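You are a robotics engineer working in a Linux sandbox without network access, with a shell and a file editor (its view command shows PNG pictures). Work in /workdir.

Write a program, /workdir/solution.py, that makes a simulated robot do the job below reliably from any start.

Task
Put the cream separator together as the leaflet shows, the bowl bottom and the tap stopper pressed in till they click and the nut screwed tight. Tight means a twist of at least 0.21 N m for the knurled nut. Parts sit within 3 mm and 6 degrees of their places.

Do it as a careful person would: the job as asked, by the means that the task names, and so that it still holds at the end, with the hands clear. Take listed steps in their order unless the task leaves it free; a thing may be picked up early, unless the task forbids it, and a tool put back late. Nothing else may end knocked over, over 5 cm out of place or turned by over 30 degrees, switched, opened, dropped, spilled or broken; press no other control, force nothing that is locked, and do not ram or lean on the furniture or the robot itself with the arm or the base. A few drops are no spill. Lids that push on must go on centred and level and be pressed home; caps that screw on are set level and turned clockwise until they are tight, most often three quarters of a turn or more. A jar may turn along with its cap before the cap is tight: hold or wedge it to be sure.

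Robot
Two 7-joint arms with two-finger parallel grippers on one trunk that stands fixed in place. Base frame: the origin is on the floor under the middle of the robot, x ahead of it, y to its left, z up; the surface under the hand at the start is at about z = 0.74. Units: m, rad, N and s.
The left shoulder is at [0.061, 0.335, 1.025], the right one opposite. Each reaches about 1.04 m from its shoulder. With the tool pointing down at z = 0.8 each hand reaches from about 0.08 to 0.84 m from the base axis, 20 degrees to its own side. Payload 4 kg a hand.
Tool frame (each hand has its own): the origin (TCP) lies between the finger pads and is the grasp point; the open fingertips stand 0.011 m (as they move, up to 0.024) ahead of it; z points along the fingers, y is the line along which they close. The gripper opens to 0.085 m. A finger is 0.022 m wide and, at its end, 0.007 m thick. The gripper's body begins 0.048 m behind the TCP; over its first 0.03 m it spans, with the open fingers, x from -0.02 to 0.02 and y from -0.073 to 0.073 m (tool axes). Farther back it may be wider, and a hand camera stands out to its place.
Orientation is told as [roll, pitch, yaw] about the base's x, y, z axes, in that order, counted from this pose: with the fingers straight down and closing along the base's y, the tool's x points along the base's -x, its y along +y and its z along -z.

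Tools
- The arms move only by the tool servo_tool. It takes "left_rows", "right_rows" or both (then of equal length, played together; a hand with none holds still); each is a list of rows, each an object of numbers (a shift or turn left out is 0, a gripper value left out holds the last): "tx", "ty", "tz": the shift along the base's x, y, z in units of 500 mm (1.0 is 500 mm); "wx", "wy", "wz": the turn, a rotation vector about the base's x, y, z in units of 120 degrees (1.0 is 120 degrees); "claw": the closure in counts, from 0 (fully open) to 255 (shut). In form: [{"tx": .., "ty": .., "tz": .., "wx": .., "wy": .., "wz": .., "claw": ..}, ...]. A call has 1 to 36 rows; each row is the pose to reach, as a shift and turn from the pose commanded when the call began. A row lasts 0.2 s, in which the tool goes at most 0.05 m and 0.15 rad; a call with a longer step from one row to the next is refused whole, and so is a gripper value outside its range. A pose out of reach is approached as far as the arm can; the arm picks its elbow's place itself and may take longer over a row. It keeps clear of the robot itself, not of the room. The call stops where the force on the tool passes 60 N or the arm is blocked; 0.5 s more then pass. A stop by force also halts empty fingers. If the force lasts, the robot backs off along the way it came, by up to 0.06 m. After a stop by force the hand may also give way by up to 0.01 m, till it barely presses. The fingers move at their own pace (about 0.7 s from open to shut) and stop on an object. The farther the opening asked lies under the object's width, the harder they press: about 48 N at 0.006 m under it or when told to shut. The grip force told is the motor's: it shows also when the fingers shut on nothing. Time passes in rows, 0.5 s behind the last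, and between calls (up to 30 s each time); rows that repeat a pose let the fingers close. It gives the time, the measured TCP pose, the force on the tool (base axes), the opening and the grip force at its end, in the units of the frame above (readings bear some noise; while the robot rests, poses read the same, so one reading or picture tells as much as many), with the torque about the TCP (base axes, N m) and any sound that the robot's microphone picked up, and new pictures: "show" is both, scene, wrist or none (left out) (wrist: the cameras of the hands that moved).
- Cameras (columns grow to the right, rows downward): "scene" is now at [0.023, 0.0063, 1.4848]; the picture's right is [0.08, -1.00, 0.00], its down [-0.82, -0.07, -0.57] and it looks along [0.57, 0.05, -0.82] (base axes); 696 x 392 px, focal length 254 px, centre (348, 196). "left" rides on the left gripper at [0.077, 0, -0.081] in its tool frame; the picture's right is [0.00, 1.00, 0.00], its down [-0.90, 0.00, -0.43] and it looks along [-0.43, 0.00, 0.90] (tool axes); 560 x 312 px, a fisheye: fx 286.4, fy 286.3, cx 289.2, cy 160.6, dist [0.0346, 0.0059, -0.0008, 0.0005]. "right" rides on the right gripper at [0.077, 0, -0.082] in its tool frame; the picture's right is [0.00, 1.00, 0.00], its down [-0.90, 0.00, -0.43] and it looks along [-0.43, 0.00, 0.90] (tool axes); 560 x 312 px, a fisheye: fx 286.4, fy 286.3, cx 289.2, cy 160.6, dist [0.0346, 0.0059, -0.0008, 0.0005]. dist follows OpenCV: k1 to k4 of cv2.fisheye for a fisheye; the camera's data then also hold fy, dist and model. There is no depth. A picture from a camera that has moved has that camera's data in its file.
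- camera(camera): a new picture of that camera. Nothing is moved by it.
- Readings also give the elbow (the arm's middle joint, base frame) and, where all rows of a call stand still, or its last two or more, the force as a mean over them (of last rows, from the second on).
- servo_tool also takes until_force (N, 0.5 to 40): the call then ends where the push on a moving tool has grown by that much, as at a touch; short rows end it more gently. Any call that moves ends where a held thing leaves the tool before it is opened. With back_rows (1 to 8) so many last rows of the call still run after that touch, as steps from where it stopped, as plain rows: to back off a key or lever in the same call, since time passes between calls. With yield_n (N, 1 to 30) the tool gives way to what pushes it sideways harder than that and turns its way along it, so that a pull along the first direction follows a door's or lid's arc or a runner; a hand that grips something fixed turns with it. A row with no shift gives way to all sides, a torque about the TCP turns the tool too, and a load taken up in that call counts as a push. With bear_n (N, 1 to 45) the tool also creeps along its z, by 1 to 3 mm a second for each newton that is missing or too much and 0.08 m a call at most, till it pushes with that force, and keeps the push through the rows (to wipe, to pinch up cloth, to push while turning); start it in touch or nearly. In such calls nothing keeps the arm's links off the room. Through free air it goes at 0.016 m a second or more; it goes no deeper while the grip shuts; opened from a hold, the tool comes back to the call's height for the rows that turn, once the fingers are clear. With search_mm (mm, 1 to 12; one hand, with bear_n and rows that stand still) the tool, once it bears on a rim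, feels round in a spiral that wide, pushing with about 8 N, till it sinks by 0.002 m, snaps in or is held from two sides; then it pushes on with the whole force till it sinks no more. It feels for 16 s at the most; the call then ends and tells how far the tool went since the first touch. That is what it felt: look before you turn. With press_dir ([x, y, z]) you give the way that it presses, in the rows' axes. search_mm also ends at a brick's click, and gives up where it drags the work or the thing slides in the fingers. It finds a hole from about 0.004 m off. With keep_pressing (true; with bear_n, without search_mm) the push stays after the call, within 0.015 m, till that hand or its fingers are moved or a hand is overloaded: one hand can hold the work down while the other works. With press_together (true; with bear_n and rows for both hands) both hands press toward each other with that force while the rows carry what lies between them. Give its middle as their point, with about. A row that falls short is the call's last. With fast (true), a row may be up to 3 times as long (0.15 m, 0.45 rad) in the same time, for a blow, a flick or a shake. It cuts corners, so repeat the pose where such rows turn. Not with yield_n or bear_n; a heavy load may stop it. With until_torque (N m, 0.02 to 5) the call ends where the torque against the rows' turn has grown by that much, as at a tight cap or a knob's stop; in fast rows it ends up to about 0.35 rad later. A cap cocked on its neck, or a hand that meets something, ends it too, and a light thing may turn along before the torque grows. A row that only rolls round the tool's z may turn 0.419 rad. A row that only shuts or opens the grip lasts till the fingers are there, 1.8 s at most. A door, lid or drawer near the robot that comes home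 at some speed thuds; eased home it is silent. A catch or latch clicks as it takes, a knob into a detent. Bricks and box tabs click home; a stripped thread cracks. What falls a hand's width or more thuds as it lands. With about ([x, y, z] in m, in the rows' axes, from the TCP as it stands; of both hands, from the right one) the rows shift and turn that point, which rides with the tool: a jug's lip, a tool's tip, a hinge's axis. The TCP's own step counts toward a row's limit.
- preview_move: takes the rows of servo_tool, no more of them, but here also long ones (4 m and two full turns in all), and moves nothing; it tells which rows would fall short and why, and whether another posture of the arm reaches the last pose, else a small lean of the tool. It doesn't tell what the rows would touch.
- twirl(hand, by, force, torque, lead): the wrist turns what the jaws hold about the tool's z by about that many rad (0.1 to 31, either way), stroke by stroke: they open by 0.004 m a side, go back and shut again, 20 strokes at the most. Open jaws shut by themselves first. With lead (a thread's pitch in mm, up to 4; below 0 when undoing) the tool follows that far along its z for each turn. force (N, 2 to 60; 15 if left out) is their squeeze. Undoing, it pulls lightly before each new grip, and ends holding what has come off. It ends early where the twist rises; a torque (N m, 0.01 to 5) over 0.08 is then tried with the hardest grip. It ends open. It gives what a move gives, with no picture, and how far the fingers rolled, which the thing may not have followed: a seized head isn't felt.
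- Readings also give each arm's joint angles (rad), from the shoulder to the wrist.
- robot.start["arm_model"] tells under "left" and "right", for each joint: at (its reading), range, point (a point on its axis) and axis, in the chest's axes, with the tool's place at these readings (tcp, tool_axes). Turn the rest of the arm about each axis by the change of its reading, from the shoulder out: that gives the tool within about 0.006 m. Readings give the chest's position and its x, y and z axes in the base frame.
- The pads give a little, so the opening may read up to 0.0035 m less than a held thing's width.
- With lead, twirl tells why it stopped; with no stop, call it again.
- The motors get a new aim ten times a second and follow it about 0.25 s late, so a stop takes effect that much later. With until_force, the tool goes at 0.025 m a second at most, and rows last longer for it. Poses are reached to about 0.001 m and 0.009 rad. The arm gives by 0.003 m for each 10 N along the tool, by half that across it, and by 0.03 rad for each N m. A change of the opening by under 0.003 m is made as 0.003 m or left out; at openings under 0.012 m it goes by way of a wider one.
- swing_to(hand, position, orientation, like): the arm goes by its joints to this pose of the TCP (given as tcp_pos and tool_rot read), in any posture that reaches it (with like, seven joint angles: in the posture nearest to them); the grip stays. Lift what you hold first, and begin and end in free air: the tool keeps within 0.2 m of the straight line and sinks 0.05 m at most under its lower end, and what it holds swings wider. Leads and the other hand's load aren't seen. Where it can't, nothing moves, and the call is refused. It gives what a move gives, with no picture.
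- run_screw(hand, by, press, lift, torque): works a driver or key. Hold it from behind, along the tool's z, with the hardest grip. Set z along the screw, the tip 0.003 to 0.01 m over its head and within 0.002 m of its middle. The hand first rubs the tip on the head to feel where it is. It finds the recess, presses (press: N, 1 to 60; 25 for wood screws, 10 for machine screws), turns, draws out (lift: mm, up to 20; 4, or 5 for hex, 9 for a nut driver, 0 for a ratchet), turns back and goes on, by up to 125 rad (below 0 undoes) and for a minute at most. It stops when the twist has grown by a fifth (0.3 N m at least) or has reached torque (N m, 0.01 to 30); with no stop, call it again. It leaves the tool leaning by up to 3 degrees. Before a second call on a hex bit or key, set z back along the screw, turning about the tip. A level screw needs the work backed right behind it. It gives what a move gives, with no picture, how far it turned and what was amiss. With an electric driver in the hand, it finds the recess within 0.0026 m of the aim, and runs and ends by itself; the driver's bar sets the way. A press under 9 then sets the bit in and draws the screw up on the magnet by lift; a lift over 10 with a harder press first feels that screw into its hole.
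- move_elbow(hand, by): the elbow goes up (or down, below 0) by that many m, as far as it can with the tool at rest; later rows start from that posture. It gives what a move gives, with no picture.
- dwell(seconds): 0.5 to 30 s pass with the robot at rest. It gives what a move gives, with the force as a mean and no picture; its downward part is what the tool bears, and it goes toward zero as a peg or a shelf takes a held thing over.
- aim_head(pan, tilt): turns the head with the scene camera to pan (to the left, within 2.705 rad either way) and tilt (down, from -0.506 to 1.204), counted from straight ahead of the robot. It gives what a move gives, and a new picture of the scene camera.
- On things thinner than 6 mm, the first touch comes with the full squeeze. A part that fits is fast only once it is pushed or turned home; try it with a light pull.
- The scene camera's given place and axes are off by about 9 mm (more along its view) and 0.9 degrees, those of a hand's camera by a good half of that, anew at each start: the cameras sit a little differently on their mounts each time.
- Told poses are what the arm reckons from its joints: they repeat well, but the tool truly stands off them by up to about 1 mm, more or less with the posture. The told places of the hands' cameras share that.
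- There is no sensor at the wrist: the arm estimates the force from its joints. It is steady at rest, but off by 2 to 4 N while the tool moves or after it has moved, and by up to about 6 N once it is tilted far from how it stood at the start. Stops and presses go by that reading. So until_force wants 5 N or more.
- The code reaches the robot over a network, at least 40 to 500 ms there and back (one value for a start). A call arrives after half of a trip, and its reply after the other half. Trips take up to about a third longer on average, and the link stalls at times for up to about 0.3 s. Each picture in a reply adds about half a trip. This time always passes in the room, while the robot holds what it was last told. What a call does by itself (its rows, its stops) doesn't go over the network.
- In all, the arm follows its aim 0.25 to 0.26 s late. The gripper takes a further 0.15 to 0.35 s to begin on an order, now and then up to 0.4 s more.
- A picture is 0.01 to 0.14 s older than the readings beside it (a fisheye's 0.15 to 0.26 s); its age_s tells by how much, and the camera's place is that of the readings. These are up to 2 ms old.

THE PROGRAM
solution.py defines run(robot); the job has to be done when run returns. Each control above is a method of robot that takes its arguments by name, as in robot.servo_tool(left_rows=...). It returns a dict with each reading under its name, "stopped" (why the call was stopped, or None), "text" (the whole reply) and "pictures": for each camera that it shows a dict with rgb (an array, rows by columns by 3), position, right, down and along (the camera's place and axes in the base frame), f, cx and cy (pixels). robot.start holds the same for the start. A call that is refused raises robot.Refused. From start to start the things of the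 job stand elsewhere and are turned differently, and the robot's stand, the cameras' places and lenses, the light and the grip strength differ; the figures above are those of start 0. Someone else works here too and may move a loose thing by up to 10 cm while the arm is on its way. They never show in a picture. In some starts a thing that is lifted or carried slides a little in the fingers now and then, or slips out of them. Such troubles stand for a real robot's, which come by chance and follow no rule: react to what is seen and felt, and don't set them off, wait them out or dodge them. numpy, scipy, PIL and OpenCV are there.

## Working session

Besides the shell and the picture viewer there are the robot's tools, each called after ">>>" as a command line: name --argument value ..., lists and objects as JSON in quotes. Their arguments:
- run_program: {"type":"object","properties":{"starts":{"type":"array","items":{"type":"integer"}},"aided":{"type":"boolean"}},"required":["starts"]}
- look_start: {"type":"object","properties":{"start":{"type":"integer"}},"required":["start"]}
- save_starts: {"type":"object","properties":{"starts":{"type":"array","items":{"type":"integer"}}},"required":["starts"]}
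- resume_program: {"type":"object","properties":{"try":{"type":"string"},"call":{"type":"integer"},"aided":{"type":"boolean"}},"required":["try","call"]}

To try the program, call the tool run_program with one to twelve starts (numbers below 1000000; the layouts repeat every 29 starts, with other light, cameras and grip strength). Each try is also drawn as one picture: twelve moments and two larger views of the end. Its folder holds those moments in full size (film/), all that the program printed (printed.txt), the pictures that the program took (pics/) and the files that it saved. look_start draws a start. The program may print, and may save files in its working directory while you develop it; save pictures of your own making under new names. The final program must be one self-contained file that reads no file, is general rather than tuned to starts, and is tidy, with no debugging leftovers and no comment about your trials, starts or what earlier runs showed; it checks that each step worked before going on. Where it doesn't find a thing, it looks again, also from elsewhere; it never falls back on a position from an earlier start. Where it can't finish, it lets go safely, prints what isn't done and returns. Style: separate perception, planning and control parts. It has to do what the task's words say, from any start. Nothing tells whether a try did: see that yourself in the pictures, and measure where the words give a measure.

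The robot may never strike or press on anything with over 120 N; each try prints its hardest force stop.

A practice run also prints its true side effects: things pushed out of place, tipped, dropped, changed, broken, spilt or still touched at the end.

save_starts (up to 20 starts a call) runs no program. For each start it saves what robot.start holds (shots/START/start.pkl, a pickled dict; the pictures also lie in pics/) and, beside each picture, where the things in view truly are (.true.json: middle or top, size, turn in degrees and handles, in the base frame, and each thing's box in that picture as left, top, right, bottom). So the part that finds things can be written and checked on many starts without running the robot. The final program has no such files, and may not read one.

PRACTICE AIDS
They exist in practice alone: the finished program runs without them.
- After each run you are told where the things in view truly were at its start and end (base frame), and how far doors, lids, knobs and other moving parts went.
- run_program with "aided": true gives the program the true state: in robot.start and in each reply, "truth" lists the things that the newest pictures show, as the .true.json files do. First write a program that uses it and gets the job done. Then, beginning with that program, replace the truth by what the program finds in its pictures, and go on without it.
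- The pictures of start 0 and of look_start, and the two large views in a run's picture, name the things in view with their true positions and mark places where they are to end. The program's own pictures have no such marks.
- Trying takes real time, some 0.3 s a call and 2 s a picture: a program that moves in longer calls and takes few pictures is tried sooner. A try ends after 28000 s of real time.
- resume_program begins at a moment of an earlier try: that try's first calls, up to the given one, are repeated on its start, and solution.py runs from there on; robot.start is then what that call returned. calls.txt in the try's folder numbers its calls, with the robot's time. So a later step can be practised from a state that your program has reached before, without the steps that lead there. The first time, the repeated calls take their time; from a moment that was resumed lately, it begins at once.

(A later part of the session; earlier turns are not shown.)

```bash
cd /workdir; cat src/d_tracking.py src/e_kinematics.py
```

```text
# ======================================================================================
# Perception: keeping track of the parts
# ======================================================================================

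PLAIN = 0.62  # the score from which no better fit is looked for
FAIR = 0.48  # the score from which a part is gripped without a second look
SURE = 0.42  # the score from which a fit counts as a find
CHANCE = 0.34  # the score that a wrong fit may reach in clutter
EMPTY_SEAT = {"rubber ring": 0.45, "cone disc": 0.45, "milk distributor": 0.24}  # in place of CHANCE on these seats
REACH = 1.15
BOARD_PLACES = {"cone disc": [(*peg, 21.5) for peg in DISC_PEGS], "necked disc": [(*NECKED_PEG, 21.5)],
                "rubber ring": [(44, -90, 20)]}
RESTING_TILTS = {  # in the order in which the parts are searched for: the most telling first
    "milk tank": (0,), "skim milk spout": (0,), "cream spout": (0,), "float chamber": (0,), "bowl hood": (0, 12),
    "milk distributor": (0, 20), "milk float": (0,), "tap stopper": (87, 78, 99), "bowl bottom": (111, 117, 105),
    "knurled nut": (0,), "necked disc": (0,), "rubber ring": (0,), "cone disc": (0,)}


def all_tilts(name):
    return range(0, 91 if name == "rubber ring" else 181, 10 if SHAPES[name].radius > 0.045 else 15)


def alike(a, b, distance, angle):
    return a.name == b.name and np.linalg.norm(a.centre - b.centre) < distance and angle_between(
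        a.pose.axis, b.pose.axis) < angle


def shows_on_seat(thing):
    """Whether a fit on a seat scores more than it could by the edges of the stack alone."""
    return thing.score > EMPTY_SEAT.get(thing.name, CHANCE)


def fit_resting(thing, views, others, spread=3 * MM):
    """Fits a part that lies somewhere: level on the table or the board, if the views allow that."""
    free = judge(fit(thing, views, stiffness(spread, 20 * spread), others=others), views, others)
    floors = TABLE + MM * np.array([0, 10, *(z for *_, z in BOARD_PLACES.get(thing.name, ()))])
    floor = floors[np.abs(floors - free.pose.p[2]).argmin()]
    if free.pose.tilt > 8 * DEG or abs(floor - free.pose.p[2]) > 4 * MM:
        return free
    flat = thing.at(Pose([*free.pose.p[:2], floor], turn_z(free.pose.yaw)))
    flat = fit(flat, views, stiffness((spread, spread, 0.2 * MM), (0.002, 0.002, 0.1)), (4, 3, 2, 2), others)
    return flat if judge(flat, views, others).score > 0.92 * free.score else free


def fit_fallen(thing, views, others):
    """Fits a part that may lie in any way: near its first estimate, or the other way up."""
    poses = [thing.pose]
    if thing.shape.symmetric and thing.name != "rubber ring":
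        poses.append(thing.pose.turned(turn(np.pi * thing.pose.R[:, 0]), thing.centre))
    starts = [pose.raised(rise * MM) for pose in poses for rise in (0, -6, 6)]
    rough = [fit(thing.at(pose), views, stiffness(6 * MM, 0.15), (12, 8, 6), others) for pose in starts]
    fits = [fit_resting(found, views, others) for found in rough]
    for found in fits:
        sunk = TABLE - found.pose.place(found.shape.hull)[:, 2].min()
        found.score -= 0.07 * max(sunk / MM - 2, 0)
    return max(fits, key=lambda found: found.score)


def fit_tipped(thing, views, others):
    """Fits a part that is where it was, but may have been tipped there."""
    fits = [fit_resting(thing, views, others)]
    for tilt, side in itertools.product((15, 30), range(0, 360, 60)):
        start = thing.at(thing.pose.turned(turn(level(side * DEG) * tilt * DEG), thing.centre))
        fits.append(fit_resting(fit(start, views, stiffness(6 * MM, 0.15), (12, 8, 6), others), views, others))
    return max(fits, key=lambda found: found.score + 0.1 * (found is fits[0]))


def fit_upright(thing, views, others):
    """Finds a part that stands upright at the height of its seat, but may be off to a side."""
    prior = stiffness((2 * MM, 2 * MM, 0.3 * MM), (0.003, 0.003, 0.1))
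    return judge(fit(thing, views, prior, (9, 6, 4, 3, 2, 2), others), views, others)


def fit_held(grasped, view, others):
    """Finds a part in the fingers: where it was grasped or, if the view says so, where it has slid to.

    A part that is gripped by its wall may also have swivelled about the grip.
    Poses are taken and given in the tool's frame. Returns the part and whether it has slid.
    """
    tool = view.tool
    expected = grasped.at(tool @ grasped.pose)
    down = -UP + tool.R[:, 1] * tool.R[2, 1]
    edge_count = edge_support(expected, [view], others)[1] + 5
    wall = expected.pose.p - grasped.pose.p[1] * tool.R[:, 1]
    swivel = 0.08 * np.r_[np.cross(expected.pose.axis, expected.centre - wall), expected.pose.axis]

    def attempt(pose, shift, pivot, reaches):
        prior = stiffness((shift, 0.5 * MM, shift), (0.03, pivot, 0.02), tool.R, tool.p - expected.centre)
        prior = np.linalg.inv(np.linalg.inv(prior) + np.outer(swivel, swivel))
        thing = fit(grasped.at(pose), [view], prior, reaches, others)
        found, total = edge_support(thing, [view], others)
        thing.score = CHANCE + (found - CHANCE * (total + 5)) / edge_count
        return thing

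    def slipped(slide, pivot):
        guess = expected.pose.turned(turn(tool.R[:, 1] * pivot * DEG), tool.p).shifted(slide * MM * down)
        thing = attempt(guess, 2 * MM, 0.08, (10, 7, 5, 3, 2, 2))
        thing.score -= min(0.004 * slide + 0.002 * abs(pivot), 0.1)
        return thing

    best = steady = attempt(expected.pose, 0.35 * MM, 0.015, (7, 5, 3, 2, 2))
    for slides, pivots in (((0, 4, 8), (0, -9, 9, -20, 20)), ((0, 7, 14, 22), (0, -30, 30, -45, 45, -60, 60))):
        rival = max((slipped(*pair) for pair in itertools.product(slides, pivots)), key=lambda thing: thing.score)
        if rival.score > max(steady.score + 0.1, best.score, CHANCE):
            best = rival
        if best.score > SURE:
            break
    best.pose = tool.inverse() @ best.pose
    return best, best is not steady


def fit_seated(thing, views, others):
    """Finds a part that was put on its seat: there, or caught somewhere above or beside it."""
    shifts = [rise * UP for rise in (0, -4, 4, 8, 12, 17)] + [6 * level(angle) + 2 * UP for angle in range(6)]
    best = None
    for shift in shifts:
        found = fit(thing.at(thing.pose.shifted(shift * MM)), views, stiffness(2 * MM, 0.05), others=others)
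        judge(found, views, others).score -= 0.05 * shift.any()
        best = found if best is None or found.score > best.score else best
    if not best.shape.symmetric and pipe_score(best, views, others) < CHANCE:
        turned = with_pipe(best, views, others)
        best = judge(turned, views, others) if pipe_score(turned, views, others) > SURE else best
    return best


def fit_pipe(spout, views, others):
    """Finds the pipe of a spout that is on its seat: where it belongs or, if not there, anywhere around."""
    others, fits = [*others, Thing(spout.name, spout.shape.body, spout.pose)], []
    for angles, doubt in ((range(-8, 9, 4), 0.0), (range(12, 349, 4), 0.1)):
        for angle in angles:
            pipe = Thing(spout.name, spout.shape.pipe, spout.pose @ Pose(R=turn_z(angle * DEG)))
            prior = stiffness(0.8 * MM, (0.01, 0.01, 0.1), pivot=pipe.pose.p - pipe.centre)
            fits.append(judge(fit(pipe, views, prior, others=others), views, others))
            fits[-1].score -= doubt
        if max(found.score for found in fits) > SURE:
            break
    return max(fits, key=lambda found: found.score)


class Scene:
    """The fixtures and the parts, as they were last seen.

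    Parts are `loose`, `mounted`, or `missing` from where they were. `misses` are faint finds that the fingers
    did not bear out.
    """

    def __init__(self, base, views):
        self.base, self.table = base, table_top(views)
        flat = stiffness((0.02, 0.02, MM), (0.001, 0.001, 0.1))
        board = fit(find_fixture("board", views, np.arange(0, 360, 4) * DEG), views, flat, (8, 5, 3), [base],
                    by_colour=True)
        self.board = fit(board, views, flat, (3, 2, 2), [base])
        self.board.pose = Pose([*self.board.pose.p[:2], TABLE], turn_z(self.board.pose.yaw))
        self.leaflet = find_fixture("leaflet", views, np.arange(-46, 47, 2) * DEG)
        self.loose, self.mounted, self.missing, self.misses = [], [], [], []
        for name, places in BOARD_PLACES.items():
            for place in places:
                expected = Thing(name, SHAPES[name], Pose(self.board.pose.place(np.multiply(place, MM))))
                found = fit_resting(expected, views, [base], 2 * MM)
                if found.score > CHANCE:
                    self.loose.append(found)
        for name, tilts in RESTING_TILTS.items():
            if sum(thing.name == name for thing in self.loose) < len(BOARD_PLACES.get(name, [name])):
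                finds = self.search(name, views, OpenGround, self.everywhere, tilts)
                if finds and finds[0].score > SURE:
                    self.loose.append(fit_resting(finds[0], views, self.around(finds[0])))

    @property
    def things(self):
        return [self.base, self.board, self.leaflet, *self.mounted, *self.loose]

    @property
    def everywhere(self):
        """What is in reach of the box around the table, so that no corner which showed badly is left out."""
        return np.outer(self.table.any(1), self.table.any(0)) & near_cells(np.zeros(2), REACH)

    def around(self, thing):
        """What may hide the thing. The board lies under the parts and hides none of them."""
        return [other for other in self.things if other is not thing and other is not self.board
                and np.linalg.norm(other.centre - thing.centre) < other.shape.radius + thing.shape.radius + 0.15]

    def is_new(self, thing):
        return not (any(alike(thing, other, 2.5 * MM, 10 * DEG) for other in self.things)
                    or sum(alike(thing, other, 5 * MM, 15 * DEG) for other in self.misses) > 1)

    def search(self, name, views, ground, region, tilts):
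        """The likeliest poses of a part in a region, on one kind of ground."""
        return search(name, views, self.things, ground(views, self.things, region), tilts, self.is_new)

    def weigh(self, thing, views):
        """Lowers the thing's score to what the views show of it by edges that no other thing explains."""
        others = self.around(thing)
        fresh = judge(thing.at(thing.pose), [without_edges(view, others) for view in views], others)
        thing.score = min(thing.score, 1.25 * fresh.score) * self.is_new(thing)
        return thing

    def confirm(self, thing, views, latest):
        """Brings a loose thing's pose up to date. It counts as missing if the latest views show that it has gone."""
        others = self.around(thing)
        joint = fit_resting(thing, views, others)
        for found in (joint, fit(joint, latest, stiffness(1.5 * MM, 0.02), (8, 6, 4, 3, 2, 2), others)):
            borne_out, visible = edge_support(found, latest, others)
            if borne_out > CHANCE * (visible + 5):
                thing.pose, thing.score = found.pose, joint.score
                return
        if visible > 40 * len(latest):
            self.lose(thing)

    def lose(self, thing):
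        self.loose.remove(thing)
        self.missing.append(thing)


# ======================================================================================
# Planning: what the arms reach
# ======================================================================================

TOOL_DOWN = np.diag([-1.0, 1.0, -1.0])


def tool_axes(camera_side, lean=0.0):
    """Tool orientation with the camera toward a heading and the fingers leaning toward that side."""
    return turn_z(camera_side + np.pi) @ turn_y(lean) @ TOOL_DOWN


def rows_between(a, b, step=0.04, twist=0.13):
    """How many rows of a servo call it takes to get from one pose to another."""
    return max(np.linalg.norm(b.p - a.p) / step, np.linalg.norm(rotvec_of(b.R @ a.R.T)) / twist)


def glide(start, end, step=0.04, twist=0.13):
    """Poses on the straight way from one pose to another."""
    rotvec, count = rotvec_of(end.R @ start.R.T), int(rows_between(start, end, step, twist)) + 1
    return [Pose(start.p + (end.p - start.p) * k / count, turn(rotvec * k / count) @ start.R)
            for k in range(1, count)] + [end]


class Kinematics:
    """One arm's joints, from the model that the robot tells."""

    STRETCH = 0.734

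    def __init__(self, model, chest):
        points = chest.place(model["point"])
        self.chest, self.shoulder = chest.p, np.r_[points[0, :2], points[1, 2]]
        self.upper = np.linalg.norm(points[3] - points[1])
        self.fore = np.linalg.norm(points[5] - points[3])
        self.hand = np.linalg.norm(chest.place(model["tcp"]) - points[5])
        self.mirror = np.sign(np.dot(model["axis"][6], model["tool_axes"][2]))

    def upright_posture(self, p, R):
        """Joint angles with the elbow at its highest, for one or many tool poses, and the arm's stretch."""
        z, y = R[..., 2], R[..., 1]
        line = p - self.hand * z - self.shoulder
        stretch = np.linalg.norm(line, axis=-1)
        d = np.clip(stretch, 0.15, self.upper + self.fore - 1e-4)
        pan, out = np.arctan2(line[..., 1], line[..., 0]), np.hypot(line[..., 0], line[..., 1])
        lift = np.arctan2(out, line[..., 2]) - np.arccos((self.upper ** 2 + d * d - self.fore ** 2)
                                                         / (2 * self.upper * d))
        bend = np.arccos((d * d - self.upper ** 2 - self.fore ** 2) / (2 * self.upper * self.fore))
        slope = lift + bend
        fore = np.stack([np.sin(slope) * np.cos(pan), np.sin(slope) * np.sin(pan), np.cos(slope)], -1)
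        hinge, wrist = np.stack([-np.sin(pan), np.cos(pan), 0 * pan], -1), unit(np.cross(fore, z))

        def about(axis, a, b):
            return np.arctan2((np.cross(a, b) * axis).sum(-1), (a * b).sum(-1))

        joints = [-self.mirror * pan, lift, 0 * pan, bend, self.mirror * about(fore, hinge, wrist),
                  np.arccos(np.clip((fore * z).sum(-1), -1, 1)), self.mirror * about(z, -wrist, y)]
        return np.stack(joints, -1), stretch

    def tool_pose(self, joints):
        """The tool's pose in a posture with the elbow at its highest."""
        pan, lift, _, bend, roll, pitch, spin = joints * [-self.mirror, 1, 1, 1, self.mirror, 1, self.mirror]
        upper, fore = (np.sin(slope) * level(pan) + np.cos(slope) * UP for slope in (lift, lift + bend))
        wrist = turn(fore * roll) @ level(pan + np.pi / 2)
        z = turn(wrist * pitch) @ fore
        y = turn(z * spin) @ -wrist
        return Pose(self.shoulder + self.upper * upper + self.fore * fore + self.hand * z, np.c_[np.cross(y, z), y, z])

    def sweep(self, start, end):
        """Poses on the way from one pose to another when all joints turn evenly."""
        (a, _), (b, _) = self.upright_posture(start.p, start.R), self.upright_posture(end.p, end.R)
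        shares = np.linspace(0, 1, 13)
        poses = [self.tool_pose(a + (b - a) * share) for share in shares]
        rows = np.cumsum([0] + [rows_between(*pair) + 1e-6 for pair in zip(poses, poses[1:])])
        shares = np.interp(np.linspace(0, rows[-1], int(rows[-1]) + 2), rows, shares)
        return [self.tool_pose(a + (b - a) * share) for share in shares[1:-1]] + [end]

    def strain(self, p, R):
        """How awkward tool poses are for the arm: 0 at ease, infinite where out of reach."""
        joints, stretch = self.upright_posture(p, R)
        _, lift, _, bend, roll, pitch, spin = np.moveaxis(joints, -1, 0)
        from_chest = p - self.hand * R[..., 2] - self.chest
        from_trunk = np.linalg.norm(np.maximum(from_chest, (-np.inf, -np.inf, 0)), axis=-1)
        overs = ((stretch - 0.68) / 0.04, (bend - 2.15) / 0.25, (pitch - 1.75) / 0.2, (0.45 - pitch) / 0.25,
                 (np.abs(spin) - 2.4) / 0.35, (np.abs(roll) - 1.9) / 0.6, (0.2 - lift) / 0.3,
                 (0.33 - from_trunk) / 0.045)
        cost = sum(np.maximum(over, 0) ** 2 for over in overs)
        beyond = ((stretch > self.STRETCH) | (bend > 2.47) | (pitch > 2.0) | (np.abs(spin) > 2.95)
                  | (np.abs(roll) > 2.8) | (from_trunk < 0.25))
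        return np.where(beyond, np.inf, cost)

    def within_reach(self, pose, stretch=0.715):
        """The pose, drawn level toward the shoulder if it lies too far out."""
        line = pose.p - self.hand * pose.axis - self.shoulder
        out = np.hypot(line[0], line[1])
        allowed = np.sqrt(max(stretch ** 2 - line[2] ** 2, 0.01))
        return pose.shifted(min(0.0, allowed - out) * level(heading(line)))

    def eased(self, pose, height):
        """The pose lifted to a height, and drawn in or leaned outward as far as the arm needs."""
        lifted = pose.raised(height - pose.p[2])
        outward = level(heading(pose.p - self.shoulder) - np.pi / 2)
        for lean in np.arange(0, 45, 5) * DEG:
            leaned = lifted.turned(turn(outward * lean), lifted.p)
            if np.isfinite(self.strain(leaned.p, leaned.R)):
                return leaned
        return self.within_reach(lifted)

    def forearm(self, pose):
        """Where the forearm lies at a tool pose: the wrist, with z toward the elbow."""
        (pan, lift, *_), _ = self.upright_posture(pose.p, pose.R)
        elbow = self.shoulder + self.upper * (np.sin(lift) * level(-self.mirror * pan) + np.cos(lift) * UP)
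        wrist = pose.p - self.hand * pose.axis
        return Pose(wrist, turn(swing(UP, elbow - wrist)))

    def can_follow(self, path):
        """Whether the arm gets along the path without meeting a limit or flipping its wrist."""
        p, R = np.array([pose.p for pose in path]), np.array([pose.R for pose in path])
        joints, _ = self.upright_posture(p, R)
        return np.isfinite(self.strain(p, R)[2:]).all() and np.abs(np.diff(joints, axis=0)).max(initial=0) < 0.9
```

```bash
cd /workdir; sed -n 1,330p src/f_planning.py
```

```text
# ======================================================================================
# Planning: grips, free room and ways
# ======================================================================================

@dataclass(frozen=True)
class Grip:
    """A way to take a part, in millimetres and degrees.

    The pads close across the part's axis (radius 0) or on its wall. The point at `height` lies
    `depth` behind the fingertips. With a `band` of heights, the fingertips stop short of its far end,
    and what they cover of it is centred. The fingers lean from the part's axis, about the line
    along which they close, by one of `leans`; that line is turned by `roll` toward the part's axis.
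    A high `cost` tells that the grip is not exact, which matters little on the way to the table.
    """

    radius: float
    height: float
    depth: float
    width: float
    opening: float
    leans: tuple
    band: tuple = None
    squeeze: float = 7.0
    cost: float = 0.0
    roll: float = 0.0

    @property
    def closed(self):
        """The opening that is asked for to hold the part, in metres."""
        return max(self.width - self.squeeze, 0) * MM

    def holds(self, gap):
        """Whether an opening of the closed fingers shows that the part is between them."""
        return self.closed + 0.35 * (self.width * MM - self.closed) < gap < (self.width + 6) * MM

    def tool(self, lean):
        """The tool's pose in the part's frame."""
        R = turn([self.roll * DEG, 0, 0]) @ turn_y(lean * DEG) @ TOOL_DOWN
        tips = np.array([0, self.radius, self.height]) + self.depth * R[:, 2]
        if self.band:
            pad = np.mgrid[-11:11.1:0.5, 0:1, -PAD_LENGTH / MM:0.1:0.5].reshape(3, -1).T @ R.T
            heights, (low, high) = tips[2] + pad[:, 2], self.band
            rise = max(low - heights.min(), 0) if abs(lean) <= 90 else min(high - heights.max(), 0)
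            tips += (-tips[0] - pad[np.abs(heights + rise - (low + high) / 2) <= (high - low) / 2, 0].mean(), 0, rise)
        return Pose(tips * MM - fingertip(self.width * MM) * R[:, 2], R)


class Spread(Grip):
    """A way to take a part by a hole: a corner of the shut fingertips goes in, and they open against its edge."""

    closed = 20 * MM

    def holds(self, gap):
        """The fingertips give way, so the opening tells nothing."""
        return True


@dataclass(frozen=True)
class Part:
    """What the job needs to know about a kind of part, in millimetres and degrees.

    `seat` is its height over the table when in place, `proud` how much higher it rests before it is
    pressed or screwed home, `drop` how far it may slide down by itself, and `spout` its heading on
    the base. It is put there with a lean of at most `most_lean`; some leans have an extra cost. From
    `lookout` over its place on, nothing hides it from the hand's camera.
    """

    seat: float
    grips: tuple
    most_lean: float = 50
    lean_costs: tuple = ()
    drop: float = 0.0
    spout: float = 0.0
    proud: float = 0.0
    lookout: float = 0.0


SIDEWAYS = (60, 75, 90, 105)
UPENDED = (120, 130, 140, 160, 180)


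def wall_grips(radius, width, band, opening, leans=(0, 12, 24, 36, 48, 60), **options):
    height = band[leans[0] > 90]
    return tuple(Grip(side * radius, height, 5, width, opening, leans, band, **options) for side in (-1, 1))


def skirt_grips(depth):
    return wall_grips(52.3, 3.5, (0, depth), 14, UPENDED, cost=1)


PARTS = {
    "bowl bottom": Part(92, (Grip(0, 42, 12, 14, 32, (50, 58, 66, 74, 82, 90, 100, 111, 125, 140)),
                             Grip(0, 58, 9, 14, 32, (40, 50, 58, 66, 74, 82, 90, 100, 111, 125), cost=0.3),
                             Grip(0, 72, 12, 14, 32, (0, 15, 30), cost=0.3),
                             Grip(0, 76, 8, 14, 28, (45, *SIDEWAYS, 120), cost=1.5),
                             Grip(0, 5, 6, 74, 85, (105, *UPENDED), cost=2),
                             *(Grip(-37 * side, 7, 20, 14, 28, (0,), cost=2, roll=90 * side) for side in (-1, 1))),
                        most_lean=91, proud=7),
    "rubber ring": Part(102, (*wall_grips(33.3, 5.4, (0.6, 5.6), 15, (0, 24, 36, 42, 48, 55, 62)),
                              Grip(0, 3, 3, 72, 85, (0, 48, 55, 62, 70), (0.6, 5.6), cost=4)), drop=5),
    "milk distributor": Part(106, (Grip(0, 38, 12, 21, 40, (0, 10, 20, 30, 40, 50, *SIDEWAYS)),
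                                   Grip(0, 42, 6, 21, 36, (0, 20, 40, *SIDEWAYS, 120), cost=0.5),
                                   Grip(0, 1, 4.5, 54, 66, (105, *UPENDED), squeeze=5, cost=1))),
    "cone disc": Part(111, (Grip(0, 1, 4.5, 56, 68, (0, 8, 16, 24, *SIDEWAYS, *UPENDED), squeeze=5),), drop=18),
    "necked disc": Part(135, (Grip(0, 22, 5, 28.7, 44, (0, 10, 20, 30, 45), (16.5, 28.4)),
                              Grip(0, 27, 5, 28.7, 44, SIDEWAYS, cost=1),
                              Grip(0, 1, 4.5, 56, 68, (*SIDEWAYS, *UPENDED), squeeze=5, cost=1))),
    "bowl hood": Part(107, (Grip(0, 55, 5, 39, 56, (0, 10, 20, 30, 40), (49, 61.5)),
                            Grip(0, 58, 6, 39, 56, SIDEWAYS, cost=1),
                            Grip(0, 14, 10, 72, 85, (0, 30, *SIDEWAYS, *UPENDED), cost=1.5))),
    "knurled nut": Part(168.5, (Grip(0, 6.5, 5, 32, 46, (0, 1.5, 3, 12, 24, 36, 48, 132, 140, 160, 180), (1.6, 11.4)),
                                Grip(0, 6.5, 6, 32, 46, (*SIDEWAYS, 120))),
                        most_lean=3, lean_costs=((1.5, 3), (3, 6)), proud=9),
    "skim milk spout": Part(90.5, (*wall_grips(56.9, 3.7, (55, 67.6), 14), *skirt_grips(5.5),
                                   *wall_grips(54.7, 7.8, (0, 24), 18, UPENDED)), spout=180),
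    "cream spout": Part(152.3, (*wall_grips(56.8, 3.7, (19, 35.4), 15), *skirt_grips(5.5)), spout=235),
    "float chamber": Part(181.5, (*wall_grips(57.3, 3, (29.5, 39.2), 15), *skirt_grips(5.5))),
    "milk float": Part(193, (Grip(0, 20, 4, 12.6, 30, (0, 10, 20, 30, 38, 46, 55), (16, 24.2)),
                             Grip(0, 7, 5, 50, 64, (0, 15, 30), (1.6, 12), cost=1),
                             Grip(0, 6, 5, 50, 64, (*SIDEWAYS, *UPENDED), cost=1)), drop=12),
    "milk tank": Part(214, (Grip(0, 17, 5, 25, 42, (0, 6, 12, 18, 24), (10.5, 26)),
                            *wall_grips(86, 3, (62, 92.5), 18, cost=8), *skirt_grips(3.4))),
    "tap stopper": Part(224, (Grip(0, 96, 8, 25.5, 40, (0, 15, 30, 40, 50, 58, 66, 76, 90, 105)),
                              Grip(0, 96, 3, 25.5, 40, (40, 50, 58, 66, 76, 90, 105, 120), cost=0.3),
                              *(Grip(0, z, 3, 12, 26, (70, 90, 110, 130, 160, 180), cost=2) for z in (25, 60))),
                        most_lean=67, lean_costs=((30, 2), (40, 2), (50, 2)), proud=7, lookout=90),
}

FORK = Grip(0, 10, 6, 16, 34, (0, 15, 30, 45, 60, 75))
KNOB = Grip(0, 96, 8, 25.5, 40, (-45, -30, -15, 0, 15, 30, 45))
DISC_HOLE = Spread(0, 12, 5, 0, 0, (-40, -30, -22, 22, 30, 40), (12.7, 16.7))

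STEPS = ("bowl bottom", "rubber ring", "milk distributor", *["cone disc"] * 6, "necked disc", "bowl hood",
         "knurled nut", "skim milk spout", "cream spout", "float chamber", "milk float", "milk tank", "tap stopper")
DISC_PITCH = 4 * MM


def seats_on(base):
    """Every part in its place, in the order of the leaflet."""
    return [Thing(name, SHAPES[name], Pose(base.p + (PARTS[name].seat * MM + DISC_PITCH * STEPS[:k].count(name)) * UP,
                                           turn_z(base.yaw + PARTS[name].spout * DEG))) for k, name in enumerate(STEPS)]


FINE_TURNS = [Pose(R=turn_z(angle)) for angle in np.arange(0, 360, 3) * DEG]
TURNS = FINE_TURNS[::5]
BODY_SHAPE = Shape(HAND_BODY)
FOREARM_SHAPE = Shape([rod(WHITE, 48, (0, 0, z), (0, 0, z + 30)) for z in range(-30, 300, 30)])
AMPLE = 8 * MM
STANDOFF = 45 * MM
PRESS_REACH = 12 * MM
MOST_DROP = 40 * MM
SHOVES = (20, 50, 80)
DETOUR_COST = 4.0


@lru_cache(maxsize=None)
def finger_shapes(gap_mm):
    return Shape(finger_pads(gap_mm * MM)), Shape(finger_links(gap_mm * MM))


class Obstacles:
    """The table and some things on it, made ready for many checks of distance."""

    def __init__(self, things):
        self.things = list(things)
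        self.hulls = [thing.pose.place(thing.shape.hull) for thing in self.things]
        self.low = np.reshape([hull.min(0) for hull in self.hulls], (-1, 3))
        self.high = np.reshape([hull.max(0) for hull in self.hulls], (-1, 3))

    def room(self, shape, pose, limit=AMPLE):
        """The distance of a shape at a pose from the nearest obstacle (below 0 in overlap), up to a limit."""
        points = pose.place(shape.hull)
        low, high = points.min(0), points.max(0)
        room, reach = min(limit, low[2] - TABLE), max(limit, 0)
        for k in np.nonzero(((self.low < high + reach) & (self.high > low - reach)).all(1))[0]:
            thing = self.things[k]
            for solid, local in ((thing.shape, thing.pose.local(points)), (shape, pose.local(self.hulls[k]))):
                near = ((local > solid.low - reach) & (local < solid.high + reach)).all(1)
                if near.any():
                    room = min(room, solid.distance(local[near]).min())
        return room

    def hand_room(self, kinematics, pose, gap, limit=AMPLE):
        """How much room the hand and forearm have beyond the least that each piece of them needs."""
        pads, links = finger_shapes(round(gap / MM))
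        room = limit
        for shape, need in ((BODY_SHAPE, 6 * MM), (pads, 0.5 * MM), (links, 2 * MM), (FOREARM_SHAPE, 25 * MM)):
            if room > -3 * MM:
                at = kinematics.forearm(pose) if shape is FOREARM_SHAPE else pose
                room = self.room(shape, at, room + need) - need
        return room


def upright_frame(thing):
    """The thing's pose, turned about its own axis so that its y is level, if its shape allows that."""
    pose = thing.pose
    return Pose(pose.p, turn_z(heading(pose.axis)) @ turn_y(pose.tilt)) if thing.shape.symmetric else pose


def change(shape, before, after):
    """The least motion that takes a shape from one pose to another."""
    R = turn(swing(before.axis, after.axis)) @ before.R if shape.symmetric else after.R
    return Pose(after.p, R) @ before.inverse()


def resting_pose(shape, R):
    """The pose of a turned shape that rests on the table, with its centre over the base frame's origin."""
    return Pose([*-(R @ shape.centre)[:2], TABLE - (shape.hull @ R[2]).min()], R)


def rest_tilt(name):
    """The tilt, in degrees, in which a part is best left on the table."""
    return RESTING_TILTS[name][0] if name == "tap stopper" else 0


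def settled(thing):
    """The thing as it comes to rest when it is let go on the table."""
    pose, rest = thing.pose, rest_tilt(thing.name) * DEG
    if abs(pose.tilt - rest) > 60 * DEG:
        return thing
    R = turn(level(heading(pose.axis) + np.pi / 2) * (rest - pose.tilt)) @ pose.R
    return thing.at(resting_pose(thing.shape, R).shifted(thing.centre * (1, 1, 0)))


@dataclass
class Stop:
    """Where the tool takes or leaves a part (with the part's pose), and the way back from there."""

    tool: Pose
    part: Pose
    way: np.ndarray
    cost: float
    drop: float = 0.0


@dataclass
class Transfer:
    hand: str
    grip: Grip
    pick: Stop
    place: Stop
    cost: float
    final: bool = True


class Planner:
    """Chooses hands, grips and ways among the things that are known."""

    def __init__(self, kinematics, things, shunned):
        self.kinematics, self.things, self.shunned = kinematics, things, shunned

    def obstacles(self, *left_out):
        return Obstacles(thing for thing in self.things if thing not in left_out)

    def ease(self, hand, tools):
        """The cost of tool poses: the arm's strain, the tool's tilt, reaching across, and past trouble."""
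        kinematics = self.kinematics[hand]
        p, R = np.array([tool.p for tool in tools]), np.array([tool.R for tool in tools])
        tilt = np.arccos(np.clip(-R[:, 2, 2], -1, 1))
        across = np.maximum(-np.sign(kinematics.shoulder[1]) * p[:, 1], 0)
        spin = kinematics.upright_posture(p, R)[0][:, 6]
        trouble = sum(2 * np.exp(-((p - pose.p) ** 2).sum(1) / 0.1 ** 2 - ((R - pose.R) ** 2).sum((1, 2)) / 0.3)
                      for side, pose in self.shunned if side == hand)
        return (kinematics.strain(p, R) + 0.8 * tilt ** 2 + 3 * R[:, 2, 1] ** 2 + (across / 0.15) ** 2 + trouble
                + 0.08 * spin ** 2 + np.where((across > 0.25) | (tilt > 92 * DEG), np.inf, 0))

    def stop(self, hand, thing, grip, part, tool, obstacles, most_drop=0.0, straight_up=False):
        """Checks the room for taking or leaving the thing at a pose. Returns None if there is too little."""
        kinematics, opening = self.kinematics[hand], grip.opening * MM
        drop = 0.0
        while (room := min(obstacles.hand_room(kinematics, tool.raised(drop), gap)
                           for gap in (grip.width * MM, opening))) <= 0:
            drop += max(1.5 * MM, 0.1 * MM - room)
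            if drop > most_drop:
                return None
        itself = Obstacles([thing.at(part.raised(drop))])
        snug = min(obstacles.room(thing.shape, part), 0) - MM
        up = unit(UP - tool.R[:, 1] * tool.R[2, 1])
        stops = []
        for extra, way in ((0, up), (0.3, -tool.axis))[:1 if straight_up else 2]:
            least = room
            for back in (0.0, 0.012, 0.026, STANDOFF):
                away = tool.raised(drop).shifted(back * way)
                last = min(near.hand_room(kinematics, away, opening) for near in (itself, obstacles))
                least = min(least, last + 2 * MM)
                if least <= 2 * MM * (room > 2 * MM) or obstacles.room(thing.shape, part.shifted(back * way)) < snug:
                    break
            else:
                if np.isfinite(kinematics.strain(away.p, away.R)):
                    crowding = 1.0 * (1 - min(least / (4 * MM), 1)) ** 2 + 0.3 * (1 - least / AMPLE)
                    narrow = 2.0 * max(1 - last / (5 * MM), 0)
                    stops.append(Stop(tool, part, way, extra + narrow + crowding * (drop == 0) + drop / 0.02, drop))
                    if not narrow:
                        break
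        return min(stops, key=lambda stop: stop.cost, default=None)

    def best_stop(self, hand, thing, grip, parts, tools, ease, obstacles, bound, **options):
        best = None
        for k in np.argsort(ease):
            if ease[k] >= (min(best.cost - 0.15 - best.drop / 0.02, bound) if best else bound):
                break
            stop = self.stop(hand, thing, grip, parts[k], tools[k], obstacles, **options)
            if stop:
                stop.cost += ease[k]
                best = stop if best is None or stop.cost < best.cost else best
        return best

    def grasps(self, part):
        """Every hand, grip and lean for a part, with the tool's pose in the part's frame."""
        for grip in part.grips:
            for lean in sorted({sign * lean for lean in grip.leans for sign in (-1, 1)} - {-180}):
                yield from ((hand, grip, lean, grip.tool(lean)) for hand in HANDS)

    def can_take(self, thing, *left_out, bound=7.0):
        """Whether some grip on the thing has room and is not too awkward, if some other things were gone."""
        start, obstacles = upright_frame(thing), self.obstacles(thing, *left_out)
        for hand, grip, _, held in self.grasps(PARTS[thing.name]):
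            tools = [start @ spin @ held for spin in TURNS]
            if self.best_stop(hand, thing, grip, [start] * len(tools), tools, self.ease(hand, tools), obstacles, bound):
                return True
        return False

    def to_seat(self, thing, seat, bound=14.0, moved=None):
        """The best hand and grip for bringing the thing to its seat, or None if none costs under the bound."""
        part, start = PARTS[thing.name], upright_frame(thing)
        obstacles = self.obstacles(thing, moved)
        spins, azimuths = (TURNS, TURNS[:1]) if thing.shape.symmetric else (TURNS[:1], TURNS)
        picks, places = [start @ spin for spin in spins], [seat @ spin for spin in spins]
```

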